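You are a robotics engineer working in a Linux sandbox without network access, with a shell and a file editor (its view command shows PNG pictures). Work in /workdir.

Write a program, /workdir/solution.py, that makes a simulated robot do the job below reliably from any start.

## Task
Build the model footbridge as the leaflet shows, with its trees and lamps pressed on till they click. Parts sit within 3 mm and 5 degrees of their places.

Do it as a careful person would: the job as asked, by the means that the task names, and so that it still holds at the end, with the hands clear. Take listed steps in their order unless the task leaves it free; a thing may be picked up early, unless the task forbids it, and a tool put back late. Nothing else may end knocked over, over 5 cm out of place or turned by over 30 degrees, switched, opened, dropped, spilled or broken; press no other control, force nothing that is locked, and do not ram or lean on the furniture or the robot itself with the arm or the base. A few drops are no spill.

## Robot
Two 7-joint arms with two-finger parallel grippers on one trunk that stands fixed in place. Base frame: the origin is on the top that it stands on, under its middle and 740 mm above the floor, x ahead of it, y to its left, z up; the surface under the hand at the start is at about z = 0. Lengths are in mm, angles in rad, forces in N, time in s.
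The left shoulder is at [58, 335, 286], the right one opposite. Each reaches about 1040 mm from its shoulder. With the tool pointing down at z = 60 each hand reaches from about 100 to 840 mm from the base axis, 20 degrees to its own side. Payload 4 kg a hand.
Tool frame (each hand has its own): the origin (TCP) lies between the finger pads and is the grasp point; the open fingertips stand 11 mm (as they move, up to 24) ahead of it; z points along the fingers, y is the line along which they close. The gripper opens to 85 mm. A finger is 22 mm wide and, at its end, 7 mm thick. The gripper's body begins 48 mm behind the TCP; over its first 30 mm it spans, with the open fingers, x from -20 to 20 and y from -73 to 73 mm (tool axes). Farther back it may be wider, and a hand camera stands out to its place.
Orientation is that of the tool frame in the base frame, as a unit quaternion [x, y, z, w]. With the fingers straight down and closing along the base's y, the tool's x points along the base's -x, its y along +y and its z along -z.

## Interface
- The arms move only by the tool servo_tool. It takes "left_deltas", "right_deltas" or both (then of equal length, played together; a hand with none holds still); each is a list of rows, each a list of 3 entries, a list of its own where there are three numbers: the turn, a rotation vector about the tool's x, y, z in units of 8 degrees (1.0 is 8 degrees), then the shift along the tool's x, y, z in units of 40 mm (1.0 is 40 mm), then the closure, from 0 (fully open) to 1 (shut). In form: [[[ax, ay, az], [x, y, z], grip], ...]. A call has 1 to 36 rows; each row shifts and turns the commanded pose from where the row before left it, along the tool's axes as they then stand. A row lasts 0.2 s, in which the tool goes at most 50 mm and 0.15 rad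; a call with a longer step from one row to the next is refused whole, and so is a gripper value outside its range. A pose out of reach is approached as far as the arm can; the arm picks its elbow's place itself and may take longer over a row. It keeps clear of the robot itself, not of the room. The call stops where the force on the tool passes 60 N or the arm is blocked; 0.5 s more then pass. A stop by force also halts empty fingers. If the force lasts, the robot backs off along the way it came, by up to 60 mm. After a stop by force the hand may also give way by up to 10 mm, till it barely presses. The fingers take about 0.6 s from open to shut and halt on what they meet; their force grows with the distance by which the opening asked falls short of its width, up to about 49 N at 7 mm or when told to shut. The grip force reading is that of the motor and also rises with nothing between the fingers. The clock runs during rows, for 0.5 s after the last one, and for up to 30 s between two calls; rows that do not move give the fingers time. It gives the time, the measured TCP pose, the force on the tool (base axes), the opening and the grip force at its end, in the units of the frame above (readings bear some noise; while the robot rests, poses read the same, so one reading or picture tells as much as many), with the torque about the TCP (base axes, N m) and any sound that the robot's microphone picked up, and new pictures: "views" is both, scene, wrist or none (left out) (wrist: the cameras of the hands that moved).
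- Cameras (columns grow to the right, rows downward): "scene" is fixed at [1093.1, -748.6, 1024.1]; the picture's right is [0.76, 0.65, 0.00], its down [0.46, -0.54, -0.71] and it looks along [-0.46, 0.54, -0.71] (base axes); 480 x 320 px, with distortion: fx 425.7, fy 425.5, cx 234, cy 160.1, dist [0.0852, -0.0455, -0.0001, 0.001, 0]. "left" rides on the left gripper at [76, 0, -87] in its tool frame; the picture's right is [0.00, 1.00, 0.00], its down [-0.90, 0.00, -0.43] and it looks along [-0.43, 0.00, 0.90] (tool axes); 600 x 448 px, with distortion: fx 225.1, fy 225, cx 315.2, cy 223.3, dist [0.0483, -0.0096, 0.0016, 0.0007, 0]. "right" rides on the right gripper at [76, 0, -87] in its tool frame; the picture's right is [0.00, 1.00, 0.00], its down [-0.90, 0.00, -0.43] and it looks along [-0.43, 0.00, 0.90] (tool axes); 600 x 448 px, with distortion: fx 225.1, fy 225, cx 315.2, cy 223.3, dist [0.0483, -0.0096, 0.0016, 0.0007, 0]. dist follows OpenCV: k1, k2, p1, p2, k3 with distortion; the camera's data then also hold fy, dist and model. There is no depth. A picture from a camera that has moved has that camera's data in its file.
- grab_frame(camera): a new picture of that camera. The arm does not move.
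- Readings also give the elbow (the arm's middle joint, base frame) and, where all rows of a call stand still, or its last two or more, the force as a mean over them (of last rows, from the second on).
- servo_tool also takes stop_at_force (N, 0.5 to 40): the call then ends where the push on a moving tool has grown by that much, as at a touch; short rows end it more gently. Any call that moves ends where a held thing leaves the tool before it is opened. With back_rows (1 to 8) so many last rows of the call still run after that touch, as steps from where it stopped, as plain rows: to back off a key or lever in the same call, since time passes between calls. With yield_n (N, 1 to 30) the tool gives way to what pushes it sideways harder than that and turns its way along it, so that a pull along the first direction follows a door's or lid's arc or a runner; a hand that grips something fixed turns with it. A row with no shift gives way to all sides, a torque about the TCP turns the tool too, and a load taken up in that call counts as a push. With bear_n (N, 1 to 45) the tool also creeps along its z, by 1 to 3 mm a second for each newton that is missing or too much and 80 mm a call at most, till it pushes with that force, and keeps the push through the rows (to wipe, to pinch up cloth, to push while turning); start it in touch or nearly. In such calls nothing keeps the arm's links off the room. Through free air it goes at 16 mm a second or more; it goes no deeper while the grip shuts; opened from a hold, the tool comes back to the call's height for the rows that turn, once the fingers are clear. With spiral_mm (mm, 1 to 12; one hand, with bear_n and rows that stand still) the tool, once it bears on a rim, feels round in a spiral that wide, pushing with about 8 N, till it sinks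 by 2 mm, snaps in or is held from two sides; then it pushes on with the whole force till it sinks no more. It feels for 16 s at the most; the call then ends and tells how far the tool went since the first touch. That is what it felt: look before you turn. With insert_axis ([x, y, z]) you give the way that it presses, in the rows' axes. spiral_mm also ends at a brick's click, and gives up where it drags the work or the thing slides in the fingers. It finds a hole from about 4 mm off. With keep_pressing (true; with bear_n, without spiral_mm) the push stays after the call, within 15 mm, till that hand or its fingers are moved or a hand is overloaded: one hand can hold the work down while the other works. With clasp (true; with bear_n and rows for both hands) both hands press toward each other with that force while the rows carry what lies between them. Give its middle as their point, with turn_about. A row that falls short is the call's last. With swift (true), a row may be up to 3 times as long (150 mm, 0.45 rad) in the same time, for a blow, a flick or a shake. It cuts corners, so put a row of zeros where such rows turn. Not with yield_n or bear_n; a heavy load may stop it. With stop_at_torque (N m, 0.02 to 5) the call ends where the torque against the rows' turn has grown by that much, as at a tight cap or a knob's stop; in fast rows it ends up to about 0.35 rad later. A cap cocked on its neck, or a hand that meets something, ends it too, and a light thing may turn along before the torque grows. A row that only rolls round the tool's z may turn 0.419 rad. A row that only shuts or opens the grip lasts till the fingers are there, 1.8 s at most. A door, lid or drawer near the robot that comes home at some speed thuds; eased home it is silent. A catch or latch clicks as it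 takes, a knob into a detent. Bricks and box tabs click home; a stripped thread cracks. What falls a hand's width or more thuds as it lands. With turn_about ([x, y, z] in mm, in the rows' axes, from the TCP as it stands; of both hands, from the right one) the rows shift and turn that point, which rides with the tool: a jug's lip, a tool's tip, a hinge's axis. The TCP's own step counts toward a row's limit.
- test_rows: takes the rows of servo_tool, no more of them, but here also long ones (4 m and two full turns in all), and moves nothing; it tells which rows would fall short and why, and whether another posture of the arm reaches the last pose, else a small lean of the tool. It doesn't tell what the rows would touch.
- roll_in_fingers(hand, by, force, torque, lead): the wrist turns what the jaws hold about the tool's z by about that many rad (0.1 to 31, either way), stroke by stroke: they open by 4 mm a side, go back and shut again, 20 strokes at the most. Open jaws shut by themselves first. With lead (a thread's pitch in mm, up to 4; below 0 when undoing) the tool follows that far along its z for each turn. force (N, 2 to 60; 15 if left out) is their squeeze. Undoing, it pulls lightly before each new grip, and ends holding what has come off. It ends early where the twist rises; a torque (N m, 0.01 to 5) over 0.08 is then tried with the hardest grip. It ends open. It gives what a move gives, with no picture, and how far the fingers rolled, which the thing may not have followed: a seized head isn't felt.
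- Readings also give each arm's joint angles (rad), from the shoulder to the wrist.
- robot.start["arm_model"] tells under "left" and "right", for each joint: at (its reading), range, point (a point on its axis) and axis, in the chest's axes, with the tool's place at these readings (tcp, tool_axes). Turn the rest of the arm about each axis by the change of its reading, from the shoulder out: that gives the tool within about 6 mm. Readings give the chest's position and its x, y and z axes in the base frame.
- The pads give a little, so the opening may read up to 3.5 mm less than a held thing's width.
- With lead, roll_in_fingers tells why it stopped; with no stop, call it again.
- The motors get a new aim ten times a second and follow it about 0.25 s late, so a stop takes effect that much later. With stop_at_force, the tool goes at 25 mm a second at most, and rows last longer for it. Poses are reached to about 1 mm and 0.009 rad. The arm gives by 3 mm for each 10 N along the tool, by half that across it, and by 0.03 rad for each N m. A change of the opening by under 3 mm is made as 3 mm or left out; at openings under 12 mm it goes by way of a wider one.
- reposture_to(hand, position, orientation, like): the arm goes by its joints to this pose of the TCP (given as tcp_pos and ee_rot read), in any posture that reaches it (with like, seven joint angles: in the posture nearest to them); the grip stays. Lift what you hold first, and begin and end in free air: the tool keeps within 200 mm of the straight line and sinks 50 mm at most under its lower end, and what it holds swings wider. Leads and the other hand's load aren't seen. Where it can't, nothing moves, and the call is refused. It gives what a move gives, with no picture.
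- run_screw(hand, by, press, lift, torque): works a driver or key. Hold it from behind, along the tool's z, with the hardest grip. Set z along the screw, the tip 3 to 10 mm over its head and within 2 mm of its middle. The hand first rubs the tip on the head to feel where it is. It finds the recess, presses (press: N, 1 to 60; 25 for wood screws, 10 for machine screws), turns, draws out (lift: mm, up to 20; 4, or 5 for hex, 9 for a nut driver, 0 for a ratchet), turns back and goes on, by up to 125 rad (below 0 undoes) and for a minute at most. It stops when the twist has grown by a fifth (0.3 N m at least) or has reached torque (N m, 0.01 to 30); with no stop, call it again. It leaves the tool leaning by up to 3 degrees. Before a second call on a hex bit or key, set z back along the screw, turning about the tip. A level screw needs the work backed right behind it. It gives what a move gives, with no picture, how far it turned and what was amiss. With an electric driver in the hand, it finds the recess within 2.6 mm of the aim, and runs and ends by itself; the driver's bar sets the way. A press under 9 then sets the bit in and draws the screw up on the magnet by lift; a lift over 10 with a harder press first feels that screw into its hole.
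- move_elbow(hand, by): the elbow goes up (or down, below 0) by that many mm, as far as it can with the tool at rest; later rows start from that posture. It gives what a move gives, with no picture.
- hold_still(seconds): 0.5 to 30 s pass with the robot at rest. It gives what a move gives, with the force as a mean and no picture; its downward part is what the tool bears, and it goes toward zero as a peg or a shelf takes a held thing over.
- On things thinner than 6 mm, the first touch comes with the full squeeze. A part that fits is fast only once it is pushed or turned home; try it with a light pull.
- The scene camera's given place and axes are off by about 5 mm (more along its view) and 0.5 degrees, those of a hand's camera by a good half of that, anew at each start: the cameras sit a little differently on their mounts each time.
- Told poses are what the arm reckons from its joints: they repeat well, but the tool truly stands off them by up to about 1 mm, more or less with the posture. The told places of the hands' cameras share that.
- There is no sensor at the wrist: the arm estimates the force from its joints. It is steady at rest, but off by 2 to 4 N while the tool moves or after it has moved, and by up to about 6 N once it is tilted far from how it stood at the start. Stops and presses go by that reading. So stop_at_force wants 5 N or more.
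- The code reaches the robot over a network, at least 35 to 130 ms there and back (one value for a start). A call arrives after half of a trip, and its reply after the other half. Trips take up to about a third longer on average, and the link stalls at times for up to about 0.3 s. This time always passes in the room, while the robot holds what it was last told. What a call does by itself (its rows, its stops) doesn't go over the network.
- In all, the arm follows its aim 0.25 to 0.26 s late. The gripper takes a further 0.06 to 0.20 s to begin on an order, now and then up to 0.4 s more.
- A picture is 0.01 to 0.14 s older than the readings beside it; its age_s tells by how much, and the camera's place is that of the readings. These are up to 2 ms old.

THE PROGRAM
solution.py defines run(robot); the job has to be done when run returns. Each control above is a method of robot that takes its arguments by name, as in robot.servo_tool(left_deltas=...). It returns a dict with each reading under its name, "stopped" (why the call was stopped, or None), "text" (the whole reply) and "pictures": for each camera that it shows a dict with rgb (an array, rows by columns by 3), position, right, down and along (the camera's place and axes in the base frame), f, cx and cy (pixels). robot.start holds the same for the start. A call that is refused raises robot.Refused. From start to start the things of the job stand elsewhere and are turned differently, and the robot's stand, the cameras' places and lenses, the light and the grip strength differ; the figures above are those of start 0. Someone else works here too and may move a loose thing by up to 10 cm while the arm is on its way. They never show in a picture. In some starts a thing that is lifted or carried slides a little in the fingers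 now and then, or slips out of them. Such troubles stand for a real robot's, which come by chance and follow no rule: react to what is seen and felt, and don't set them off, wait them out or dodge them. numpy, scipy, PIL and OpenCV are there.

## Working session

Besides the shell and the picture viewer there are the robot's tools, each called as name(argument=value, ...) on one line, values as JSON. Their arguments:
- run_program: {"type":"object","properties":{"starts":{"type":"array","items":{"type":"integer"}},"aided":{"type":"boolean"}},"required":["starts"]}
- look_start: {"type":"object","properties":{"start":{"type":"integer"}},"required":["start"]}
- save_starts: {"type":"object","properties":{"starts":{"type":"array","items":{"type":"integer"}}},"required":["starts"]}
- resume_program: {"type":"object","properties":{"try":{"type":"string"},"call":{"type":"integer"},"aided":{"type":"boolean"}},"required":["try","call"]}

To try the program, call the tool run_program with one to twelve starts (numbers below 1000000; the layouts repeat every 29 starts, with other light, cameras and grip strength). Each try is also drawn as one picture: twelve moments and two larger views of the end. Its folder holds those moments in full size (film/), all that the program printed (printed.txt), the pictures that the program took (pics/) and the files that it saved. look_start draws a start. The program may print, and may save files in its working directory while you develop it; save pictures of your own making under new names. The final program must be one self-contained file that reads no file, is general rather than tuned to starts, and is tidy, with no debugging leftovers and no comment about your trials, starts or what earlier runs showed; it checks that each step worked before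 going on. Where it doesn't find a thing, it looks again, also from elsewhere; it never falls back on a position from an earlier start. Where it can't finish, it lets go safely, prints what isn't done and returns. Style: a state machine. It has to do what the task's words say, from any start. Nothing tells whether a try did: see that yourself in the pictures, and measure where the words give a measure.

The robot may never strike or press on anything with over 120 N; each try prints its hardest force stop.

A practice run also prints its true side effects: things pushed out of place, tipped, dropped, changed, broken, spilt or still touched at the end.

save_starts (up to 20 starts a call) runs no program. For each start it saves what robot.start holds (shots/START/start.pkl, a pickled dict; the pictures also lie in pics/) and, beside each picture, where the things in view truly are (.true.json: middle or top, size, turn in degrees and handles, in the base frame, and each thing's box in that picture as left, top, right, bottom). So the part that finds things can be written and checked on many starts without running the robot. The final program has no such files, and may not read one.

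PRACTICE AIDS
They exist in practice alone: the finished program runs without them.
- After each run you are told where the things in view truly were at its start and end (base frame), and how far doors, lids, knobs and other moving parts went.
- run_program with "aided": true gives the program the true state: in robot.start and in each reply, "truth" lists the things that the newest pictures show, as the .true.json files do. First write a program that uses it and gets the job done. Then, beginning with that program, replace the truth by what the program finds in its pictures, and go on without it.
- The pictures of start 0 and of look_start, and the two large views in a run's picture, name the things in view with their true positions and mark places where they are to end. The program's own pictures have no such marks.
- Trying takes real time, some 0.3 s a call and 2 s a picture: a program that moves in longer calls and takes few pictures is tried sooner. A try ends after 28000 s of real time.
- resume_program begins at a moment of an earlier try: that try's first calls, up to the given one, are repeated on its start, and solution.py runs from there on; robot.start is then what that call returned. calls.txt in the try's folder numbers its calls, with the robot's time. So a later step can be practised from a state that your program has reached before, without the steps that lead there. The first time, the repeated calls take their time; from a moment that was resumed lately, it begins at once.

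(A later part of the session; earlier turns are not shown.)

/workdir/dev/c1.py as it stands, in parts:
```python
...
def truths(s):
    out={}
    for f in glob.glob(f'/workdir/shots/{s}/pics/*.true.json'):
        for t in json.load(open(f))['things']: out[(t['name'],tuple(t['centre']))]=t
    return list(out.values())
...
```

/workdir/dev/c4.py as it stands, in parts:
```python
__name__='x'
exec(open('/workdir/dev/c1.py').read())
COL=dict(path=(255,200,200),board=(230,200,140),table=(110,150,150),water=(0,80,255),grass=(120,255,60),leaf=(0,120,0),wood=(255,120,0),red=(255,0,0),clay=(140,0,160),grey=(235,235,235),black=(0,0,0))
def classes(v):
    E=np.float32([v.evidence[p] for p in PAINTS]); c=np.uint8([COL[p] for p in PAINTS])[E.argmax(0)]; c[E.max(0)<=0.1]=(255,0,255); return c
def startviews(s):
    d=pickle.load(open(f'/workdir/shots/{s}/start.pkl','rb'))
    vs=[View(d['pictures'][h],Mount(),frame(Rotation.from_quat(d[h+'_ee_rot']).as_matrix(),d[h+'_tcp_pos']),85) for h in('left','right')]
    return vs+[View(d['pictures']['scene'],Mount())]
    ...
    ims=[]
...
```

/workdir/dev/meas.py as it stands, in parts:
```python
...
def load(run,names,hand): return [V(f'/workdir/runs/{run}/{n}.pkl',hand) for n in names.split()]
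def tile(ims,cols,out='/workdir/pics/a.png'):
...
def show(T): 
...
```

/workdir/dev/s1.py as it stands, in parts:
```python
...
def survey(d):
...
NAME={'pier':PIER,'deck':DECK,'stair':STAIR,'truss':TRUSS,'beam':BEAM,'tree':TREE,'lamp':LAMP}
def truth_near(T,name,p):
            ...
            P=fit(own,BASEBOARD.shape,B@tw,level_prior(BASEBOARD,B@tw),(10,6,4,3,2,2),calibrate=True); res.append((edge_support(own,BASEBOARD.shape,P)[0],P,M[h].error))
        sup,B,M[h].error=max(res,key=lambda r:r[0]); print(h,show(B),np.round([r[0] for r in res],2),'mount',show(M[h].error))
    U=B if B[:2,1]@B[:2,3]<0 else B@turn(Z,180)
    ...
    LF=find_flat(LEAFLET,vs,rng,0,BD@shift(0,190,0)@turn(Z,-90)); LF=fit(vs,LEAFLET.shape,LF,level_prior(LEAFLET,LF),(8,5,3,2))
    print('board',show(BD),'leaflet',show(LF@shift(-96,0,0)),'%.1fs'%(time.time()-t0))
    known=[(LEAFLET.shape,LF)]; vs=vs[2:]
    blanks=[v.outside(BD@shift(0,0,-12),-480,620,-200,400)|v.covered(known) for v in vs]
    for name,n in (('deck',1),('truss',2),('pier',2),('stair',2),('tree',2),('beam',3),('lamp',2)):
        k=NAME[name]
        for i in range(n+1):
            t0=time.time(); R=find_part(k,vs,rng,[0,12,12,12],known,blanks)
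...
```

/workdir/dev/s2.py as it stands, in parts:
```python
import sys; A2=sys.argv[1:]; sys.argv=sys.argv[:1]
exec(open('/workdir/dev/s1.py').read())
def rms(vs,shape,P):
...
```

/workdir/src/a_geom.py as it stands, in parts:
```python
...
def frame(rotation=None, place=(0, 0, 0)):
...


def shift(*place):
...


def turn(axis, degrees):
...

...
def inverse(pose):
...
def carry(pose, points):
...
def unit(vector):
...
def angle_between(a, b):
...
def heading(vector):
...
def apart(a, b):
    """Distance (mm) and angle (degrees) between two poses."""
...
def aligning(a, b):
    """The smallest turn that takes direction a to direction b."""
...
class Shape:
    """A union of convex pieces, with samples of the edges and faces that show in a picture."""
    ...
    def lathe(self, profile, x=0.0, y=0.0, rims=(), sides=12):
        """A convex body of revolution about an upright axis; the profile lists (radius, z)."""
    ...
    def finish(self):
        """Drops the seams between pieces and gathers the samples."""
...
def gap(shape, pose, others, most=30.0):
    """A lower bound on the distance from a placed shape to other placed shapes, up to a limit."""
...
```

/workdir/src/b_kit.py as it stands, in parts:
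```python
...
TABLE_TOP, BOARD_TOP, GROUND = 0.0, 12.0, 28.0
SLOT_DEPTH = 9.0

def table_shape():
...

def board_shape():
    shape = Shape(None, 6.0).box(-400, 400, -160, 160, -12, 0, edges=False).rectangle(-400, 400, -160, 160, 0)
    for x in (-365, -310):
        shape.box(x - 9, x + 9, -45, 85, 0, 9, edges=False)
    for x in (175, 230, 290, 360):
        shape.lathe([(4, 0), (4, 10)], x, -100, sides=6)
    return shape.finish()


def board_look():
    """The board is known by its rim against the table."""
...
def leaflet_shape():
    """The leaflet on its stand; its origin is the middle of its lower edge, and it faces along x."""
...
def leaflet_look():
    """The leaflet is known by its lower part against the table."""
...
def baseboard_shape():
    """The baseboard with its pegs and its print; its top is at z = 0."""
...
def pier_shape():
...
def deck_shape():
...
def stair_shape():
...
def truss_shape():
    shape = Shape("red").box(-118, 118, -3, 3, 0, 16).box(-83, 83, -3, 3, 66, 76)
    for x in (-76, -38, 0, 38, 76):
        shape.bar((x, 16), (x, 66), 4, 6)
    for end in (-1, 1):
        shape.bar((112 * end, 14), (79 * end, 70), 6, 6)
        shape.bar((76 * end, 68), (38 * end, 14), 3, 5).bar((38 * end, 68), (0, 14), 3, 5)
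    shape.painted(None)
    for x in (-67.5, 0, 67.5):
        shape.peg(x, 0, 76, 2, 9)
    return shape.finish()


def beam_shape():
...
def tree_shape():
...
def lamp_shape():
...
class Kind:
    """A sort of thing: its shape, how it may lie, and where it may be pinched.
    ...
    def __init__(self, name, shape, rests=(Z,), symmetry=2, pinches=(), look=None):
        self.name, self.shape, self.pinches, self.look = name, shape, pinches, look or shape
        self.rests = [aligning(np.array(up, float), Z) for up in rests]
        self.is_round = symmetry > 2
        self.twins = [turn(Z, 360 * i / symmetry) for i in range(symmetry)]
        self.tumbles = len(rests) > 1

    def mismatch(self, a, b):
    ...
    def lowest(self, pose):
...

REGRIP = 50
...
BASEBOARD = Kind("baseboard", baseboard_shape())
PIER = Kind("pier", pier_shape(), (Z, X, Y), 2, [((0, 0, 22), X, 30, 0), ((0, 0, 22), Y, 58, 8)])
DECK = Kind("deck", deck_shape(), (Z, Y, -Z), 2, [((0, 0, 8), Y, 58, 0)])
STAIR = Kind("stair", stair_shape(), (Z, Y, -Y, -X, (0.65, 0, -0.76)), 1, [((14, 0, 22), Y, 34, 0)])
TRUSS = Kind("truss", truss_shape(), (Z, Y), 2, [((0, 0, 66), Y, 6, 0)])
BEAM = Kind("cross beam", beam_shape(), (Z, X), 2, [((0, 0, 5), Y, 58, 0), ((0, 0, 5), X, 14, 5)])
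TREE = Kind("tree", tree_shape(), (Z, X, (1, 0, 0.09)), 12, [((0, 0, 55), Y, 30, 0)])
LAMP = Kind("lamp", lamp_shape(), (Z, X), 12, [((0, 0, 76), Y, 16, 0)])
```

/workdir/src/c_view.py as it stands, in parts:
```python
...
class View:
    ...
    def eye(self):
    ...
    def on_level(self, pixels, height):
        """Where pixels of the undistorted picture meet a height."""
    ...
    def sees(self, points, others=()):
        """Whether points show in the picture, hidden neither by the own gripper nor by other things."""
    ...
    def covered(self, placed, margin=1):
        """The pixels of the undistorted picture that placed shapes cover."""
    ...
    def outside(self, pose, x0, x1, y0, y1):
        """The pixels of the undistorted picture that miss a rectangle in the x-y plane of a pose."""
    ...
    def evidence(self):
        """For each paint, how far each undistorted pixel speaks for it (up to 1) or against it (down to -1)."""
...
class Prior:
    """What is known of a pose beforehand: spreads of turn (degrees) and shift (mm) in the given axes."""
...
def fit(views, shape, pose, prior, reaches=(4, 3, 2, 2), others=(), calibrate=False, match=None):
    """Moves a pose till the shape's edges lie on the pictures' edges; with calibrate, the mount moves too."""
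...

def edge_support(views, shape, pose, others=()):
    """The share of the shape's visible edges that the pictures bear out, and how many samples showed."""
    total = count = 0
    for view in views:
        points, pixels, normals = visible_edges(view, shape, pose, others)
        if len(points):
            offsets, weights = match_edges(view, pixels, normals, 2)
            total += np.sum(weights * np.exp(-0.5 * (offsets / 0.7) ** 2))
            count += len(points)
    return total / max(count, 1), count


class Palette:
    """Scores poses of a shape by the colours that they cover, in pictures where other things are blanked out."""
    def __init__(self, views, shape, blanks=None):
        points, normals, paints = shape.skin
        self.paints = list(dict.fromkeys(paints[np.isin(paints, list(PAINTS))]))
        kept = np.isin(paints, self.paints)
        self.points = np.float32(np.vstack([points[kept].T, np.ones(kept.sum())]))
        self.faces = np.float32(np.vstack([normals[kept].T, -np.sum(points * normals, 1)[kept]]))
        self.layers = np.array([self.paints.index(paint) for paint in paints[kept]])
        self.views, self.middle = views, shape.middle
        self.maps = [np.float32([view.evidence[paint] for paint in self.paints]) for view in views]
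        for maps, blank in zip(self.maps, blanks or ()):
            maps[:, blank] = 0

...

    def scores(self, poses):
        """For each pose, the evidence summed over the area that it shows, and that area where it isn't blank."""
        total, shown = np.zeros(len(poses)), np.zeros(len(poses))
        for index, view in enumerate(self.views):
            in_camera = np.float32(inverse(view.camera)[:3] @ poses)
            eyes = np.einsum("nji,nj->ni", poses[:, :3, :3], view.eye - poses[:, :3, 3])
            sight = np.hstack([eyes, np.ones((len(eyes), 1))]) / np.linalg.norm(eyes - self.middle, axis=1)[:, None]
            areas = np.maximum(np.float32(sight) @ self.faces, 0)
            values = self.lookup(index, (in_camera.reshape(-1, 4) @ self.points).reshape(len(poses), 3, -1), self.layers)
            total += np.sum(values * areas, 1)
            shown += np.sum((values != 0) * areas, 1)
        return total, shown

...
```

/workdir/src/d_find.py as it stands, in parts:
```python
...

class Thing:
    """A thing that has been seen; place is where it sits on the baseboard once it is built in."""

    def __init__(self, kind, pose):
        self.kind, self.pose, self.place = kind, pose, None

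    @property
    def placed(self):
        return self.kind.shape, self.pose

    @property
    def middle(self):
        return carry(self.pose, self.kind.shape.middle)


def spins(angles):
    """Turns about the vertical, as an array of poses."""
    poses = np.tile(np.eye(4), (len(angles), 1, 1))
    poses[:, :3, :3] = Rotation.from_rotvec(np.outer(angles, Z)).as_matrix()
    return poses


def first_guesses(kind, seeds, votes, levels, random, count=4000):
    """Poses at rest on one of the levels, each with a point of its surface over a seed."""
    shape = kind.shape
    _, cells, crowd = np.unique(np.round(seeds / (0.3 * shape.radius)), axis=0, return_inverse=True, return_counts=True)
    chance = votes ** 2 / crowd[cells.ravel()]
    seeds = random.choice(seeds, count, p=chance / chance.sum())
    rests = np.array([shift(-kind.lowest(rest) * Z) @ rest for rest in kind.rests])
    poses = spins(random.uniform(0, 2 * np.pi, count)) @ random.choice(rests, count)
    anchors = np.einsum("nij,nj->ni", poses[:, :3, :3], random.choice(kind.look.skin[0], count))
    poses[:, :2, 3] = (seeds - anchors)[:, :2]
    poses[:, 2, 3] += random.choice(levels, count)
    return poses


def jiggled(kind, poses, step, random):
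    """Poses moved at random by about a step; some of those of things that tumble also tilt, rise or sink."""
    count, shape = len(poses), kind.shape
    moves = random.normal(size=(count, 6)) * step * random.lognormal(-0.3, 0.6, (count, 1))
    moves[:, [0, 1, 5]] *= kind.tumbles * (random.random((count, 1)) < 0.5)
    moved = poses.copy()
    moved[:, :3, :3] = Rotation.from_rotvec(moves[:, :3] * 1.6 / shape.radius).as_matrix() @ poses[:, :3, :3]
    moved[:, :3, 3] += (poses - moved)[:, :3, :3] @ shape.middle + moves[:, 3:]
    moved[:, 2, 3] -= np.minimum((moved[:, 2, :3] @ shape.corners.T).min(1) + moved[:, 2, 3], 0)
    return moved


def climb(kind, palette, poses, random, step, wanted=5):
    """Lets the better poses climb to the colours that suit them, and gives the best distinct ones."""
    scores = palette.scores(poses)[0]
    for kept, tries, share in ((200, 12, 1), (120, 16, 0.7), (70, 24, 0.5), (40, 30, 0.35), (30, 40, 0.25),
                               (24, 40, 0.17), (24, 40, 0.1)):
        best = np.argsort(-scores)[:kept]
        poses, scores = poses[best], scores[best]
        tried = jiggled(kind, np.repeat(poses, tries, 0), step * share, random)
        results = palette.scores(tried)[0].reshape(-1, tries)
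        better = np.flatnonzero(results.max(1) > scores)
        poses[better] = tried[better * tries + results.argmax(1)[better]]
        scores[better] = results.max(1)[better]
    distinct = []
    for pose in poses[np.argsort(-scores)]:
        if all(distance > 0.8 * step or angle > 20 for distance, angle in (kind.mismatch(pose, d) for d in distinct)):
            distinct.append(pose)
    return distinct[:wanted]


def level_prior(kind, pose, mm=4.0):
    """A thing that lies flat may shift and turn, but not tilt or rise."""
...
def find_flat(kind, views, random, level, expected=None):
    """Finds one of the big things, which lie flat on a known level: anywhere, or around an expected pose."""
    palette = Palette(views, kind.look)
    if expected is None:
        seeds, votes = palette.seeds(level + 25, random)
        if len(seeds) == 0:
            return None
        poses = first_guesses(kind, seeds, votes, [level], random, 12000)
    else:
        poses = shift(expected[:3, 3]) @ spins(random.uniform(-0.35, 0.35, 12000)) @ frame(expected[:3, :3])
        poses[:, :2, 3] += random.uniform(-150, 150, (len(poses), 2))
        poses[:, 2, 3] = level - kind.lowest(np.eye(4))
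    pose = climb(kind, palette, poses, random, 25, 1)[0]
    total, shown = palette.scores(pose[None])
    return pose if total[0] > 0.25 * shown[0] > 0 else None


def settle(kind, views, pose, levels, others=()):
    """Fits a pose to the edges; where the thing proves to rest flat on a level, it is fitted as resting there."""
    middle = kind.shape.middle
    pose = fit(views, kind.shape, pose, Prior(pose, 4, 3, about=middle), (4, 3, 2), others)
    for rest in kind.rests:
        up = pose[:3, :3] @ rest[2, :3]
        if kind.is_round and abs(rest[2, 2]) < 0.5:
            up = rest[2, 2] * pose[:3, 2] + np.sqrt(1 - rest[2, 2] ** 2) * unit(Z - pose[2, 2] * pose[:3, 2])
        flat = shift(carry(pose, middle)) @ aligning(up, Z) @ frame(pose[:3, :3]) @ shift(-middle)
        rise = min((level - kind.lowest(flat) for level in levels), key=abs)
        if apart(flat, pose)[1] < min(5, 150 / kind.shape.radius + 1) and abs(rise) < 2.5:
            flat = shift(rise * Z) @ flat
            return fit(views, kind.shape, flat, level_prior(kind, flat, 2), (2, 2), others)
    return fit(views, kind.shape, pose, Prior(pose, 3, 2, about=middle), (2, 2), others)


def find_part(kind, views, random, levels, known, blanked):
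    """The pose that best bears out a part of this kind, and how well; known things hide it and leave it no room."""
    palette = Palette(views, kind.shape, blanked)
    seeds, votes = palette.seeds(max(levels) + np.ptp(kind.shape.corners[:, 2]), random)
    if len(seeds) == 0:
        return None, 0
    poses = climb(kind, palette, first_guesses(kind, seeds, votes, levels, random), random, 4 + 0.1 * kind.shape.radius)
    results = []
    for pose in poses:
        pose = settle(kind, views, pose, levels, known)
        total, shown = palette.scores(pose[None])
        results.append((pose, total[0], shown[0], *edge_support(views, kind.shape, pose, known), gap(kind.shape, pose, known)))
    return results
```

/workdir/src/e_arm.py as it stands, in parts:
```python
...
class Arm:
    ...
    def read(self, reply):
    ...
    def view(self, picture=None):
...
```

```bash
cd /workdir && python3 - <<'E'
import pickle
for s in (0,1,3,10,11,20,22,26,28):
    d=pickle.load(open(f'shots/{s}/start.pkl','rb')); print(s,d['left_joint angles'],d['left_elbow'],d['right_joint angles'])
for s in (22,26,1): print([ (e['hand'][0],e['tool'][:2,3].round().tolist()) for e in pickle.load(open(f'runs/006_start{s}/survey.pkl','rb'))][2:])
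E
python3 - <<'E'
s=open('/workdir/src/d_find.py').read()
s=s.replace('def first_guesses(kind, seeds, votes, levels, random, count=4000):\n    """Poses at rest on one of the levels,','def first_guesses(kind, rests, seeds, votes, levels, random, count=4000):\n    """Poses at rest on one of the levels,')
s=s.replace('for rest in kind.rests])\n    poses = spins','for rest in rests])\n    poses = spins')
s=s.replace('first_guesses(kind, seeds, votes, [level]','first_guesses(kind, kind.rests, seeds, votes, [level]')
s=s.replace('''def jiggled(kind, poses, step, random):
    """Poses moved at random by about a step; some of those of things that tumble also tilt, rise or sink."""''','''def jiggled(kind, poses, step, random, tumbling):
    """Poses shifted and turned at random by about a step; tumbling, some also tilt, rise or sink."""''').replace('*= kind.tumbles *','*= tumbling *')
s=s.replace('random, step, wanted=5)','random, step, wanted, tumbling=False)').replace('step * share, random)','step * share, random, tumbling)')
i=s.index('def find_part')
s=s[:i]+'''def find_part(kind, views, random, levels, known, blanks):
    """The pose that best bears out a part of this kind, and how well; known things hide it and leave it no room."""
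    palette = Palette(views, kind.shape, blanks)
    seeds, votes = palette.seeds(max(levels) + np.ptp(kind.shape.corners[:, 2]), random)
    if len(seeds) == 0:
        return []
    step = 4 + 0.1 * kind.shape.radius
    guesses = []
    for rests, wanted, tumbling in ((kind.rests[:1], 2, False), (kind.rests[1:], 2, False), (kind.rests, 3, True)):
        guesses += climb(kind, palette, first_guesses(kind, rests, seeds, votes, levels, random), random, step, wanted, tumbling)
    totals = palette.scores(np.array(guesses))[0]
    results = []
    for pose in np.array(guesses)[totals >= min(0.55 * totals.max(), totals.max())]:
        pose = settle(kind, views, pose, levels, known)
        total, shown = palette.scores(pose[None])
        results.append((pose, total[0], shown[0], *edge_support(views, kind.shape, pose, known), gap(kind.shape, pose, known)))
    return results


def table_extent(views, board):
    """The rectangle, in the project board's axes, in which the pictures show the table."""
    points = [view.on_level(np.argwhere(cv2.erode(np.uint8(view.evidence["table"] > 0.6), np.ones((9, 9)))[::4, ::4])
                            [:, ::-1] * 4, TABLE_TOP) for view in views]
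    low, high = np.percentile(carry(inverse(board), np.vstack(points)), [0.2, 99.8], axis=0)
    return min(low[0], -410), max(high[0], 410), min(low[1], -170), max(high[1], 170)
'''
open('/workdir/src/d_find.py','w').write(s)
s=open('/workdir/src/b_kit.py').read().replace("        self.tumbles = len(rests) > 1\n","")
open('/workdir/src/b_kit.py','w').write(s)
s=open('/workdir/dev/s1.py').read()
s=s.replace("; print(h,show(B),np.round([r[0] for r in res],2),'mount',show(M[h].error))","")
s=s.replace("    print('board',show(BD),'leaflet',show(LF@shift(-96,0,0)),'%.1fs'%(time.time()-t0))","    ext=table_extent(vs,BD); print('==',s,'board',BD[:2,3].round(),round(heading(BD[:3,0])),'leaflet',(LF@shift(-96,0,0))[:2,3].round(),round(heading(LF[:3,0])),np.round(ext),'%.1fs'%(time.time()-t0))")
s=s.replace("-480,620,-200,400","*ext")
i=s.index("        for i in range(n+1)"); j=s.index("    A=[v")
s=s[:i]+'''        line=name
        for i in range(n+1):
            R=find_part(k,vs,rng,[0,12,12,12],known,blanks)
            if not R: line+=' none'; continue
            R.sort(key=lambda r:-np.sqrt(max(r[1],0))*r[3]**2); P=R[0][0]; m=carry(P,k.shape.middle); t=truth_near(T,name,m); r=R[0]
            e=np.linalg.norm(m-t['centre']); te=abs(angle_between(P[:3,2],Z)-t['tilt'])
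            line+=' | %s%.2f %.2f s%.2f'%('X ' if i==n else '',r[1],r[1]/max(r[2],1e-9),r[3])+(' g%.0f'%r[5] if r[5]<-1 else '')+(' BAD %.0f %.0f'%(e,te) if i<n and (e>2.5 or te>2.5) else '')
            if i<n: known.append((k.shape,P)); blanks=[b|v.covered(known[-1:],2) for b,v in zip(blanks,vs)]
        print(line,flush=True)
    print('%.0fs'%(time.time()-t0))
'''+s[j:]
open('/workdir/dev/s1.py','w').write(s)
E
export OMP_NUM_THREADS=1 OPENBLAS_NUM_THREADS=1; ls -d runs/00[56]_* | xargs -P2 -I{} sh -c 'python3 dev/s1.py {} > {}/det.txt 2>&1'; cat runs/00[56]_*/det.txt
```

```text
0 [-0.408, 0.262, -0.906, 1.721, 0.216, 1.264, 2.595] [151.8, 379.0, 693.8] [0.194, 0.339, -0.442, 1.386, 0.143, 1.449, 2.512]
1 [2.215, -0.527, 1.365, 1.676, 0.517, 1.581, 2.267] [191.9, 489.2, 652.2] [0.489, 0.225, -0.253, 1.494, 0.056, 1.428, 2.396]
3 [0.632, 0.408, 1.019, 1.41, -0.346, 1.513, -2.773] [204.1, 235.0, 669.8] [-0.037, 0.354, -0.719, 1.454, 0.234, 1.419, 2.454]
10 [0.592, 0.532, 1.012, 1.517, -0.457, 1.346, -2.681] [245.9, 216.0, 645.9] [0.012, 0.38, -0.63, 1.613, 0.236, 1.223, 2.452]
11 [0.62, 0.403, 1.335, 1.513, -0.394, 1.531, -2.429] [205.2, 239.2, 670.1] [0.782, 0.361, -0.012, 1.487, 0.003, 1.292, 2.346]
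20 [-0.929, 0.63, -1.489, 1.756, 0.642, 1.372, 2.45] [196.0, 530.9, 629.9] [0.052, 0.374, -0.639, 1.459, 0.222, 1.381, 2.443]
22 [2.307, -0.833, 1.396, 1.681, 0.819, 1.625, 2.204] [273.8, 550.1, 573.7] [0.23, 0.422, -0.48, 1.454, 0.197, 1.314, 2.421]
26 [2.126, -0.796, 1.271, 1.695, 0.759, 1.693, 2.285] [224.0, 577.2, 583.8] [0.124, 0.403, -0.567, 1.508, 0.222, 1.293, 2.428]
28 [-0.744, 0.648, -1.688, 1.738, 0.644, 1.506, 2.121] [234.0, 508.0, 624.9] [0.454, 0.22, -0.281, 1.552, 0.063, 1.377, 2.403]
[('r', [463.0, -112.0]), ('r', [504.0, -462.0]), ('r', [504.0, -352.0]), ('r', [453.0, -131.0]), ('r', [454.0, -142.0]), ('r', [434.0, -222.0]), ('r', [585.0, -412.0]), ('l', [441.0, 257.0]), ('l', [501.0, 398.0]), ('l', [501.0, 277.0]), ('l', [501.0, 148.0]), ('l', [395.0, 103.0]), ('l', [581.0, 268.0])]
[('r', [468.0, -105.0]), ('r', [516.0, -455.0]), ('r', [513.0, -345.0]), ('r', [459.0, -125.0]), ('r', [459.0, -135.0]), ('r', [441.0, -215.0]), ('r', [595.0, -402.0]), ('l', [440.0, 264.0]), ('l', [497.0, 405.0]), ('l', [500.0, 285.0]), ('l', [502.0, 155.0]), ('l', [396.0, 109.0]), ('l', [580.0, 278.0])]
[('r', [418.0, -161.0]), ('r', [460.0, -510.0]), ('r', [459.0, -401.0]), ('r', [408.0, -180.0]), ('r', [408.0, -191.0]), ('r', [388.0, -271.0]), ('r', [540.0, -460.0]), ('l', [395.0, 209.0]), ('l', [455.0, 349.0]), ('l', [455.0, 229.0]), ('l', [417.0, 122.0]), ('l', [536.0, 220.0])]
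== 0 board [526. -70.] 90 leaflet [237. -67.] -1 [-587.  590. -200.  458.] 5.1s
deck | 1.84 0.88 s0.73 | X 0.09 0.13 s0.22 g-58
truss | 0.75 0.81 s0.51 | 0.89 0.79 s0.50 | X 0.04 0.11 s0.20
pier | 1.22 0.69 s0.57 | 1.06 0.76 s0.58 | X 0.20 0.90 s0.29 g-16
stair | 1.56 0.84 s0.78 | 1.29 0.90 s0.69 | X 0.32 0.63 s0.18
tree | 1.48 0.77 s0.76 | 0.92 0.79 s0.78 none
beam | 0.96 0.48 s0.82 | 1.00 0.41 s0.79 | 0.80 0.81 s0.58 BAD 65 34 | X 0.52 0.57 s0.79
lamp | 0.19 0.23 s0.81 | 0.14 0.28 s0.80 | X 0.10 0.91 s0.38
42s
== 11 board [420.  39.] 135 leaflet [ 222. -230.] 51 [-590.  590. -200.  489.] 5.1s
deck | 1.90 0.88 s0.73 | X 0.16 0.43 s0.13
truss | 1.04 0.75 s0.44 | 0.73 0.82 s0.52 | X 0.04 0.16 s0.18
pier | 1.51 0.73 s0.55 | 1.04 0.87 s0.09 BAD 86 9 | X 0.82 0.68 s0.46
stair | 1.81 0.95 s0.65 | 0.89 0.80 s0.39 BAD 2 13 | X 0.39 0.74 s0.19
tree | 0.96 0.79 s0.74 | 0.77 0.74 s0.70 none
beam | 1.11 0.74 s0.30 BAD 578 16 | 1.05 0.90 s0.08 BAD 726 0 | 0.91 0.95 s0.49 g-3 BAD 439 83 | X 0.87 0.72 s0.55
lamp | 0.45 0.87 s0.26 BAD 427 29 | 0.30 0.69 s0.27 BAD 435 9 | X 0.24 0.75 s0.28
41s
== 17 board [ 528. -164.] 90 leaflet [ 227. -192.] 3 [-595.  586. -196.  450.] 5.4s
deck | 2.16 0.94 s0.52 | X 0.08 0.27 s0.14
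truss | 1.11 0.77 s0.40 | 0.73 0.81 s0.44 | X 0.09 0.38 s0.17
pier | 1.59 0.78 s0.44 | 1.08 0.75 s0.47 | X 0.13 0.87 s0.24 g-25
stair | 1.37 0.95 s0.56 | 1.04 0.87 s0.65 | X 0.28 0.53 s0.11
tree | 1.35 0.74 s0.67 | 1.31 0.70 s0.67 none
beam | 0.90 0.66 s0.45 BAD 41 33 | 0.56 0.35 s0.73 | 0.76 0.41 s0.62 | X 0.54 0.85 s0.51 g-5
lamp | 0.08 0.09 s0.68 | 0.05 0.12 s0.66 | X 0.02 0.12 s0.23
43s
== 1 board [ 475. -105.] 90 leaflet [172. -46.] 1 [-605.  577. -200.  442.] 4.0s
deck | 1.16 0.90 s0.73 BAD 1 177 | X 0.15 0.43 s0.16
truss | 0.89 0.73 s0.44 | 0.59 0.75 s0.50 | X 0.04 0.28 s0.14
pier | 0.86 0.74 s0.54 | 0.65 0.72 s0.53 | X 0.16 0.73 s0.23 g-30
stair | 0.94 0.90 s0.71 | 0.91 0.86 s0.65 | X 0.37 0.70 s0.11
tree | 0.91 0.73 s0.76 | 0.72 0.73 s0.71 none
beam | 0.74 0.51 s0.80 | 0.77 0.90 s0.63 BAD 113 32 | 0.66 0.34 s0.79 | X 0.45 0.59 s0.80
lamp | 0.12 0.14 s0.78 | 0.08 0.23 s0.77 | X 0.01 0.29 s0.16
32s
== 10 board [525. -70.] 90 leaflet [176. -50.] -2 [-588.  591. -200.  443.] 5.0s
deck | 1.67 0.92 s0.61 | X 0.08 0.40 s0.22
truss | 0.97 0.75 s0.47 | 0.61 0.83 s0.54 | X 0.08 0.22 s0.21
pier | 1.28 0.81 s0.53 | 1.17 0.78 s0.51 | X 0.13 0.88 s0.34 g-23
stair | 1.49 0.86 s0.78 | 0.96 0.85 s0.71 | X 0.30 0.58 s0.22
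tree | 1.18 0.73 s0.71 | 0.60 0.78 s0.78 none
beam | 0.84 0.78 s0.57 BAD 65 32 | 0.61 0.30 s0.82 | 0.60 0.71 s0.81 | X 0.45 0.40 s0.75
lamp | 0.22 0.27 s0.79 | 0.16 0.37 s0.81 | X 0.11 0.44 s0.22 g-16
41s
== 18 board [526. -70.] 90 leaflet [212. -72.] 2 [-586.  589. -200.  451.] 4.8s
deck | 1.81 0.89 s0.60 BAD 3 177 | X 0.12 0.33 s0.20
truss | 1.00 0.78 s0.49 | 0.58 0.74 s0.48 | X 0.06 0.24 s0.19
pier | 1.58 0.76 s0.55 | 1.01 0.68 s0.51 | X 0.10 0.95 s0.28 g-19
stair | 1.25 0.84 s0.77 | 1.14 0.92 s0.62 g-1 | X 0.39 0.72 s0.09
tree | 1.51 0.80 s0.77 | 1.22 0.80 s0.78 none
beam | 0.72 0.39 s0.48 BAD 2 92 | 0.60 0.62 s0.45 BAD 50 90 | 0.58 0.78 s0.47 g-7 BAD 4 13 | X 0.42 0.17 s0.54
lamp | 0.21 0.24 s0.80 | 0.16 0.37 s0.83 | X 0.07 0.16 s0.31
39s
== 20 board [525. -69.] 90 leaflet [214. -54.] -4 [-590.  591. -200.  460.] 5.0s
deck | 1.80 0.90 s0.64 | X 0.11 0.41 s0.24
truss | 0.77 0.81 s0.47 | 0.85 0.72 s0.41 | X 0.10 0.44 s0.21
pier | 1.55 0.79 s0.50 | 1.43 0.72 s0.46 | X 0.16 0.48 s0.28 g-23
stair | 1.44 0.82 s0.72 | 1.08 0.84 s0.69 | X 0.31 0.60 s0.14
tree | 1.05 0.75 s0.68 | 0.83 0.74 s0.68 none
beam | 1.26 0.53 s0.65 BAD 1 180 | 0.80 0.85 s0.51 BAD 96 35 | 0.66 0.29 s0.72 | X 0.72 0.76 s0.42
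lamp | 0.19 0.24 s0.78 | 0.10 0.23 s0.76 | X 0.04 0.65 s0.35 g-4
40s
== 22 board [524. -53.] 90 leaflet [206. -44.] 2 [-604.  573. -201.  447.] 4.1s
deck | 1.35 0.92 s0.61 BAD 2 177 | X 0.11 0.30 s0.17
truss | 0.93 0.76 s0.49 BAD 3 1 | 0.58 0.74 s0.50 | X 0.07 0.19 s0.16
pier | 0.85 0.70 s0.49 | 0.90 0.69 s0.45 | X 0.14 0.94 s0.23 g-24
stair | 1.12 0.90 s0.61 | 1.14 0.90 s0.59 | X 0.34 0.63 s0.18
tree | 1.02 0.76 s0.65 | 0.64 0.74 s0.58 none
beam | 0.78 0.37 s0.68 | 0.77 0.90 s0.58 BAD 79 30 | 0.55 0.62 s0.74 | X 0.56 0.26 s0.61
lamp | 0.13 0.15 s0.70 | 0.08 0.24 s0.68 | X 0.02 0.26 s0.28
33s
== 23 board [524. -70.] 90 leaflet [201.  -1.] 7 [-589.  590. -199.  447.] 4.7s
deck | 1.83 0.88 s0.69 | X 0.12 0.46 s0.18
truss | 0.99 0.76 s0.44 | 0.57 0.73 s0.49 | X 0.11 0.45 s0.15
pier | 1.56 0.74 s0.56 | 1.09 0.73 s0.52 | X 0.09 0.90 s0.40 g-25
stair | 1.63 0.95 s0.61 | 1.08 0.88 s0.80 | X 0.34 0.64 s0.14
tree | 1.35 0.75 s0.80 | 0.82 0.76 s0.80 none
beam | 0.90 0.37 s0.76 | 0.84 0.84 s0.53 BAD 113 30 | 0.73 0.34 s0.73 | X 0.51 0.84 s0.59
lamp | 0.16 0.19 s0.81 | 0.10 0.24 s0.81 | X 0.00 0.06 s0.20
38s
== 24 board [525. -29.] 90 leaflet [214. -19.] -1 [-678.  499. -199.  466.] 4.6s
deck | 2.29 0.92 s0.70 | X 0.10 0.79 s0.12
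truss | 0.94 0.74 s0.43 | 0.63 0.82 s0.48 | X 0.06 0.21 s0.20
pier | 1.36 0.75 s0.45 | 1.36 0.74 s0.45 | X 0.23 0.79 s0.27 g-21
stair | 1.25 0.91 s0.64 | 0.76 0.91 s0.56 | X 0.23 0.70 s0.28
tree | 1.06 0.76 s0.72 | 1.02 0.76 s0.67 none
beam | 1.08 0.50 s0.66 | 1.02 0.79 s0.40 BAD 112 85 | 0.66 0.49 s0.66 BAD 1 8 | X 0.51 0.53 s0.71
lamp | 0.14 0.19 s0.73 | 0.09 0.21 s0.75 | X 0.01 0.45 s0.17
40s
== 25 board [525. -70.] 90 leaflet [231. -74.] 0 [-589.  588. -200.  481.] 5.1s
deck | 1.48 0.87 s0.68 | X 0.06 0.15 s0.16
truss | 1.11 0.73 s0.43 | 0.78 0.76 s0.44 | X 0.11 0.28 s0.18
pier | 1.26 0.75 s0.58 | 0.96 0.70 s0.57 | X 0.26 0.83 s0.31 g-26
stair | 1.42 0.93 s0.66 | 0.53 0.91 s0.75 | X 0.25 0.62 s0.13
tree | 0.89 0.78 s0.71 | 0.66 0.59 s0.71 none
beam | 0.72 0.37 s0.68 | 0.81 0.93 s0.52 BAD 161 31 | 0.77 0.84 s0.46 g-1 BAD 462 92 | X 0.65 0.78 s0.66
lamp | 0.25 0.31 s0.73 | 0.20 0.28 s0.82 | X 0.05 0.17 s0.29
41s
== 26 board [526. -63.] 91 leaflet [217. -55.] -7 [-595.  588. -203.  442.] 4.3s
deck | 1.83 0.91 s0.74 | X 0.09 0.31 s0.19
truss | 0.98 0.82 s0.48 BAD 3 1 | 0.58 0.78 s0.53 | X 0.07 0.19 s0.19
pier | 0.97 0.70 s0.48 | 0.86 0.73 s0.50 | X 0.08 0.92 s0.12
stair | 1.30 0.93 s0.62 | 1.12 0.91 s0.61 | X 0.28 0.58 s0.19
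tree | 0.81 0.77 s0.69 | 0.53 0.66 s0.73 none
beam | 0.68 0.38 s0.79 | 0.77 0.90 s0.66 BAD 102 32 | 0.57 0.26 s0.79 | X 0.56 0.59 s0.53
lamp | 0.17 0.21 s0.72 | 0.10 0.22 s0.75 | X 0.01 0.09 s0.25
35s
== 8 board [ 525. -120.] 90 leaflet [203. -23.] 12 [-588.  590. -200.  460.] 4.8s
deck | 1.95 0.92 s0.67 | X 0.10 0.27 s0.16
truss | 0.78 0.81 s0.45 | 0.88 0.76 s0.49 | X 0.10 0.25 s0.16
pier | 1.40 0.77 s0.48 | 1.10 0.79 s0.51 | X 0.13 0.97 s0.36 g-29
stair | 1.19 0.81 s0.60 | 0.92 0.90 s0.29 BAD 6 14 | X 0.30 0.56 s0.15
tree | 0.93 0.79 s0.76 | 0.91 0.71 s0.76 none
beam | 0.73 0.33 s0.75 | 0.87 0.40 s0.67 | 0.86 0.78 s0.55 BAD 77 147 | X 0.53 0.50 s0.71
lamp | 0.28 0.34 s0.81 | 0.16 0.41 s0.81 | X 0.01 0.09 s0.28
55s
```

```bash
cd /workdir && python3 - <<'E'
s=open('/workdir/src/b_kit.py').read()
i=s.index('REGRIP = 50')
s=s[:i]+'''REGRIP = 50
TABLE = table_shape()
ROBOT = robot_shape()
BOARD = Kind("project board", board_shape(), look=board_look())
LEAFLET = Kind("leaflet", leaflet_shape(), symmetry=1, look=leaflet_look())
BASEBOARD = Kind("baseboard", baseboard_shape())
PIER = Kind("pier", pier_shape(), (Z, X, Y), 2, [((0, 0, 24), X, 30, 0), ((0, 0, 24), Y, 58, 12)])
DECK = Kind("deck", deck_shape(), (Z, Y, -Z), 2, [((0, 0, 8.5), Y, 58, 0)])
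STAIR = Kind("stair", stair_shape(), (Z, Y, -Y, -X, (0.65, 0, -0.76)), 1,
             [((14, 0, 24), Y, 34, 0), ((19, 0, 28), Y, 34, 6), ((6, 0, 18), Y, 34, 10)]
             + [((5 * i, y, 8.5 * i + z), X, 60 - 10 * i, REGRIP + 2 * z) for i in (2, 3, 4) for y in (-4, 4)
                for z in (10, 13)])
TRUSS = Kind("truss", truss_shape(), (Z, Y), 2, [((0, 0, 66), Y, 6, 0)])
BEAM = Kind("cross beam", beam_shape(), (Z, X), 2, [((0, 0, 5), Y, 58, 0), ((0, 0, 5), X, 14, 6)])
TREE = Kind("tree", tree_shape(), (Z, X, (1, 0, 0.09)), 12, [((0, 0, 55), Y, 30, 0)])
LAMP = Kind("lamp", lamp_shape(), (Z, X), 12, [((0, 0, 76), Y, 16, 0), ((0, 0, 14), Y, 18, REGRIP)])


class Place:
    """Where a part belongs, in the baseboard's frame, and how deep it sinks onto its pegs or into its slot.

    holds lists two points at which other parts carry it, each with the place of that part.
    """

    def __init__(self, kind, pose, depth, holds=()):
        self.kind, self.pose, self.depth, self.holds = kind, pose, depth, holds
        self.part = None
        self.needs_click = kind in (TREE, LAMP)


def leaflet_steps():
    """The places of each step of the leaflet, in its order."""
    ends = (1, -1)
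    piers = [Place(PIER, shift(105 * end, 0, 0), 10) for end in ends]
    deck = Place(DECK, shift(0, 0, 36), 12, [(pier, carry(pier.pose, (0, 0, 46))) for pier in piers])
    stairs = [Place(STAIR, shift(157 * end, 0, 0) @ turn(Z, 90 + 90 * end), 8) for end in ends]
    trusses = [Place(TRUSS, shift(0, 22.3 * side, 51 - SLOT_DEPTH), SLOT_DEPTH,
                     [(deck, (100 * end, 22.3 * side, 51)) for end in ends]) for side in ends]
    beams = [Place(BEAM, shift(x, 0, 127 - SLOT_DEPTH), 9,
                   [(truss, carry(truss.pose, (x, 0, 83))) for truss in trusses]) for x in (0, TRUSS_PEG, -TRUSS_PEG)]
    trees = [Place(TREE, shift(160 * end, 53, 0), 10) for end in ends]
    lamps = [Place(LAMP, shift(170 * end, -53, 0), 10) for end in ends]
    return [piers, [deck], stairs, trusses, beams, trees, lamps]
'''
s=s.replace('SLOT_DEPTH = 9.0','SLOT_DEPTH, TRUSS_PEG = 9.0, 67.5').replace('(-67.5, 0, 67.5)','(-TRUSS_PEG, 0, TRUSS_PEG)')
s=s.replace('''def board_shape():''','''def robot_shape():
    """The robot's post and the pedestals of its arms."""
    shape = Shape().lathe([(45, 0), (45, 600)], sides=8)
    for side in (-1, 1):
        shape.lathe([(55, 0), (55, 340)], 60, 330 * side, sides=8)
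    return shape.finish()


def board_shape():''')
open('/workdir/src/b_kit.py','w').write(s)

s=open('/workdir/src/c_view.py').read()
s=s.replace('''    def scores(self, poses):
        """For each pose, the evidence summed over the area that it shows, and that area where it isn't blank."""''','''    def scores(self, poses):
        """The summed evidence of each pose; for a thing that is known by its rim, the mean."""
        total, shown = self.sums(poses)
        return total / (shown + 0.05 * len(self.views)) if self.by_rim else total

    def sums(self, poses):
        """For each pose, the evidence summed over the area that it shows, and that area where it isn't blank."""''')
s=s.replace("        self.views, self.middle = views, shape.middle\n","        self.views, self.middle, self.by_rim = views, shape.middle, \"table\" in self.paints\n")
s=s.replace('''def edge_support(views, shape, pose, others=()):
    """The share of the shape's visible edges that the pictures bear out, and how many samples showed."""''','''def edge_support(views, shape, pose, others=()):
    """The share of the shape's visible edges that the pictures bear out, and how many millimetres of edge showed."""''').replace("return total / max(count, 1), count","return total / max(count, 1), count * shape.step")
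open('/workdir/src/c_view.py','w').write(s)

s=open('/workdir/src/d_find.py').read()
s=s.replace('palette.scores(poses)[0]','palette.scores(poses)').replace('palette.scores(tried)[0]','palette.scores(tried)').replace('total, shown = palette.scores(pose[None])\n    return pose if','total, shown = palette.sums(pose[None])\n    return pose if')
i=s.index('class Thing'); j=s.index('def spins')
s=s[:i]+s[j:]
i=s.index('def settle')
s=s[:i]+'''def settle(kind, views, pose, levels, screens, reaches=(4, 3, 2)):
    """Fits a pose to the edges; where the thing proves to rest flat on a level, it is fitted as resting there."""
    middle = kind.shape.middle
    pose = fit(views, kind.shape, pose, Prior(pose, 4, 3, about=middle), reaches, screens)
    for rest in kind.rests:
        up = pose[:3, :3] @ rest[2, :3]
        if kind.is_round and abs(rest[2, 2]) < 0.5:
            up = rest[2, 2] * pose[:3, 2] + np.sqrt(1 - rest[2, 2] ** 2) * unit(Z - pose[2, 2] * pose[:3, 2])
        flat = shift(carry(pose, middle)) @ aligning(up, Z) @ frame(pose[:3, :3]) @ shift(-middle)
        rise = min((level - kind.lowest(flat) for level in levels), key=abs)
        if apart(flat, pose)[1] < 1.5 + 130 / kind.shape.radius and abs(rise) < 2.5:
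            flat = shift(rise * Z) @ flat
            return fit(views, kind.shape, flat, level_prior(kind, flat, 2), (2, 2), screens)
    return fit(views, kind.shape, pose, Prior(pose, 3, 2, about=middle), (2, 2), screens)


def nearest_views(views, point, screens, count=6):
    seeing = [view for view in views if view.sees(point[None])[0]]
    return sorted(seeing, key=lambda view: np.linalg.norm(view.eye - point) + 200 * (not view.sees(point[None], screens)[0]))[:count]


class Sighting:
    """A fitted pose of a part, and how well its colours and its edges bear it out."""

    def __init__(self, kind, palette, pose, levels, screens, obstacles):
        views = nearest_views(palette.views, carry(pose, kind.shape.middle), screens)
        self.pose = settle(kind, views, pose, levels, screens)
        self.support, length = edge_support(views, kind.shape, self.pose, screens)
        (total,), (shown,) = palette.sums(self.pose[None])
        self.colour = total / max(shown, 1e-6)
        self.merit = np.sqrt(max(total, 0)) * max(self.support - 0.2, 0) * np.sqrt(length)
        self.is_sound = (self.support > 0.33 and self.colour > 0.03 and length > 4 * kind.shape.radius
                         and gap(kind.shape, self.pose, obstacles) > -3)


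def find_part(kind, views, random, levels, screens, obstacles, blanks):
    """The best sighting of a part of this kind, or None; screens may hide it, and obstacles leave it no room."""
    palette = Palette(views, kind.shape, blanks)
    seeds, votes = palette.seeds(max(levels) + np.ptp(kind.shape.corners[:, 2]), random)
    if len(seeds) == 0:
        return None
    step = 4 + 0.1 * kind.shape.radius
    guesses = []
    for rests, wanted, tumbling in ((kind.rests[:1], 4, False), (kind.rests[1:], 2, False), (kind.rests, 3, True)):
        poses = first_guesses(kind, rests, seeds, votes, levels, random)
        guesses += climb(kind, palette, poses, random, step, wanted, tumbling)
    scores = palette.scores(np.array(guesses))
    sightings = [Sighting(kind, palette, pose, levels, screens, obstacles)
                 for pose, score in zip(guesses, scores) if score > max(0.3 * scores.max(), 0)]
    for _ in range(2):
        best = max(sightings, key=lambda seen: seen.merit * (0.3 + seen.is_sound), default=None)
        if best and best.support < 0.55:
            sightings += [Sighting(kind, palette, pose, levels, screens, obstacles)
                          for pose in jiggled(kind, np.tile(best.pose, (4, 1, 1)), 3, random, True)]
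    return max((seen for seen in sightings if seen.is_sound), key=lambda seen: seen.merit, default=None)


def table_extent(views, board):
    """The rectangle, in the project board's axes, in which the pictures show the table."""
    masks = [cv2.erode(np.uint8(view.evidence["table"] > 0.6), np.ones((9, 9)))[::4, ::4] for view in views]
    points = [view.on_level(np.argwhere(mask)[:, ::-1] * 4, TABLE_TOP) for view, mask in zip(views, masks)]
    low, high = np.percentile(carry(inverse(board), np.vstack(points + [board[:3, 3]])), [0.2, 99.8], axis=0)
    return min(low[0], -410), max(high[0], 410), min(low[1], -170), max(high[1], 170)


def facing_robot(pose):
    """Of a flat thing's two like poses, the one whose y points toward the robot."""
    return pose if pose[:2, 1] @ pose[:2, 3] < 0 else pose @ turn(Z, 180)


class Part:
    """A part that has been seen. Once it is built in, it has a place and its pose follows the baseboard."""

    def __init__(self, kind, pose):
        self.kind, self.pose, self.place = kind, pose, None

    @property
    def middle(self):
        return carry(self.pose, self.kind.shape.middle)


class World:
    """What is known of the things on the table."""

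    LEVELS = (TABLE_TOP, BOARD_TOP, BOARD_TOP, BOARD_TOP)

    def __init__(self):
        self.random = np.random.default_rng(0)
        self.baseboard = self.board = self.leaflet = self.extent = None
        self.steps = leaflet_steps()
        self.places = [place for step in self.steps for place in step]
        self.parts = []

    def screens(self, *without):
        """The things that stand up from the table and may hide others."""
        things = [(part.kind.shape, part.pose) for part in self.parts if part not in without]
        return things + ([] if self.leaflet is None else [(LEAFLET.shape, self.leaflet)])

    def obstacles(self, *without):
        flat = (BOARD.shape, self.board), (BASEBOARD.shape, self.baseboard), (TABLE, np.eye(4)), (ROBOT, np.eye(4))
        return self.screens(*without) + [(shape, pose) for shape, pose in flat if pose is not None]

    def blanks(self, views, *without):
        table = self.board @ shift(0, 0, TABLE_TOP - BOARD_TOP)
        return [view.outside(table, *self.extent) | view.covered(self.screens(*without) + [(ROBOT, np.eye(4))], 2)
                for view in views]

    def loose(self, kind=None):
        return [part for part in self.parts if part.place is None and kind in (None, part.kind)]

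    def missing(self, kind):
        return sum(place.kind is kind for place in self.places) - sum(part.kind is kind for part in self.parts)

    def move_baseboard(self, pose):
        for part in self.parts:
            if part.place:
                part.pose = pose @ inverse(self.baseboard) @ part.pose
        self.baseboard = pose

    def calibrate(self, views):
        """Finds how a hand's camera sits, and which way round the baseboard lies, from its views of the baseboard."""
        mount, trials = views[0].mount, []
        for twin in BASEBOARD.twins:
            mount.error, pose = np.eye(4), self.baseboard @ twin
            pose = fit(views, BASEBOARD.shape, pose, level_prior(BASEBOARD, pose), (10, 6, 4, 3, 2, 2), calibrate=True)
            trials.append((edge_support(views, BASEBOARD.shape, pose)[0], pose, mount.error))
        support, self.baseboard, mount.error = max(trials, key=lambda trial: trial[0])
        return support > 0.4

    def find_bench(self, views):
        """Finds the project board, the leaflet and the table's rim."""
        board = find_flat(BOARD, views, self.random, TABLE_TOP, facing_robot(self.baseboard) @ shift(0, -70, 0))
        if board is None:
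            return False
        self.board = fit(views, BOARD.shape, board, level_prior(BOARD, board), (8, 5, 3, 2))
        self.extent = table_extent(views, self.board)
        leaflet = find_flat(LEAFLET, views, self.random, TABLE_TOP, self.board @ shift(0, 190, 0) @ turn(Z, -90))
        if leaflet is not None:
            self.leaflet = fit(views, LEAFLET.shape, leaflet, level_prior(LEAFLET, leaflet), (8, 5, 3, 2))
        return leaflet is not None

    def find_missing(self, views):
        """Searches the views for every part whose place isn't known, the bigger ones first."""
        for kind in (DECK, TRUSS, PIER, STAIR, TREE, BEAM, LAMP):
            while self.missing(kind):
                seen = find_part(kind, views, self.random, self.LEVELS, self.screens(), self.obstacles(),
                                 self.blanks(views))
                if seen is None:
                    break
                self.parts.append(Part(kind, seen.pose))
                self.parts[-1].seen = seen  #DEV
'''
open('/workdir/src/d_find.py','w').write(s)
E
cat > dev/s3.py <<'E'
import sys; A2=sys.argv[1:]; sys.argv=sys.argv[:1]
exec(open('/workdir/dev/s1.py').read())
def world_of(d):
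    vs,M=survey(d); w=World(); w.baseboard=find_flat(BASEBOARD,vs,w.random,14)
    for h in('right','left'): w.calibrate([v for v in vs if v.hand==h])
    w.find_bench(vs); return w,vs
for d in A2:
    s=int(d.split('start')[1]); T=truths(s); t0=time.time(); w,vs=world_of(d); w.find_missing(vs[2:])
    line='%2d %.0fs bd%s lf%s%d '%(s,time.time()-t0,w.board[:2,3].round().astype(int),(w.leaflet@shift(-96,0,0))[:2,3].round().astype(int),round(heading(w.leaflet[:3,0])))
    for n,k in NAME.items():
        line+='|'+n[:3]
        for p in w.loose(k):
            t=truth_near(T,n,p.middle); e=np.linalg.norm(p.middle-t['centre']); te=abs(angle_between(p.pose[:3,2],Z)-t['tilt'])
            if n=='beam': te=min(te,abs(180-te))
            line+=' %.2f'%p.seen.support+(' BAD(%.0f,%.0f,c%.2f)'%(e,te,p.seen.colour) if e>3 or te>3 else '')
        line+=' MISS'*w.missing(k)
    print(line); pickle.dump((w.baseboard,w.board,w.leaflet,w.extent,[(p.kind.name,p.pose) for p in w.parts]),open(d+'/world.pkl','wb'))
E
export OMP_NUM_THREADS=1 OPENBLAS_NUM_THREADS=1; ls -d runs/00[56]_* | xargs -P2 -I{} python3 dev/s3.py {}
```

```text
11 37s bd[420  39] lf[ 222 -230]51 |pie 0.53 0.46|dec 0.78|sta 0.64 0.68|tru MISS MISS|bea 0.42 BAD(76,0,c0.55) 0.55 BAD(442,85,c0.90) 0.79|tre 0.74 0.70|lam MISS MISS
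 0 39s bd[526 -70] lf[238 -66]-1 |pie 0.59 0.57|dec 0.78|sta 0.78 0.38 BAD(4,16,c0.83)|tru MISS MISS|bea 0.79 0.82 0.46 BAD(65,90,c0.76)|tre 0.78 0.78|lam MISS MISS
 1 31s bd[ 475 -119] lf[173 -48]1 |pie 0.54 0.53|dec 0.76|sta 0.70 0.64|tru MISS MISS|bea 0.79 0.80 MISS|tre 0.76 0.72|lam MISS MISS
17 42s bd[ 528 -164] lf[ 227 -192]3 |pie 0.45 0.47|dec 0.54|sta 0.56 0.65|tru MISS MISS|bea 0.35 BAD(49,8,c0.60) 0.61 0.74|tre 0.68 0.70|lam MISS MISS
10 40s bd[525 -70] lf[176 -50]-2 |pie 0.54 0.52|dec 0.63|sta MISS MISS|tru 0.33 BAD(23,3,c0.62) MISS|bea 0.46 BAD(51,7,c0.67) 0.83 0.83|tre MISS MISS|lam MISS MISS
18 40s bd[526 -70] lf[212 -72]2 |pie 0.56 0.52|dec 0.58|sta MISS MISS|tru MISS MISS|bea 0.74 0.45 BAD(50,90,c0.62) 0.35 BAD(7,14,c0.72)|tre 0.82 0.80|lam MISS MISS
20 40s bd[525 -69] lf[214 -55]-4 |pie 0.49 0.45|dec 0.71|sta 0.73 0.69|tru MISS MISS|bea 0.64 0.43 BAD(113,75,c0.57) 0.76|tre 0.69 0.71|lam MISS MISS
22 38s bd[524 -70] lf[206 -42]2 |pie 0.51 0.45|dec 0.68|sta 0.61 0.59|tru MISS MISS|bea 0.68 0.41 BAD(84,9,c0.73) 0.74|tre 0.65 0.59|lam MISS MISS
23 41s bd[524 -70] lf[201  -1]7 |pie 0.57 0.53|dec 0.72|sta 0.60 0.80|tru MISS MISS|bea 0.76 0.74 0.43 BAD(123,90,c0.77)|tre 0.81 0.80|lam MISS MISS
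24 40s bd[ 525 -120] lf[214 -21]-1 |pie 0.46 0.45|dec 0.69|sta MISS MISS|tru MISS MISS|bea 0.68 0.39 BAD(112,4,c0.73) 0.66 BAD(1,8,c0.49)|tre 0.71 0.67|lam MISS MISS
25 35s bd[525 -70] lf[231 -74]0 |pie 0.60 0.57|dec 0.75|sta 0.66 0.40 BAD(4,74,c0.86)|tru MISS MISS|bea 0.67 MISS MISS|tre 0.72 0.71|lam MISS MISS
26 31s bd[526 -63] lf[217 -55]-7 |pie 0.48 0.50|dec 0.76|sta 0.62 0.61|tru MISS MISS|bea 0.78 MISS MISS|tre 0.70 0.73|lam MISS MISS
 8 44s bd[ 525 -120] lf[203 -23]12 |pie 0.50 0.50|dec 0.68|sta 0.60 0.68|tru MISS MISS|bea 0.76 0.69 0.39 BAD(69,0,c0.66)|tre 0.77 MISS|lam MISS MISS
```

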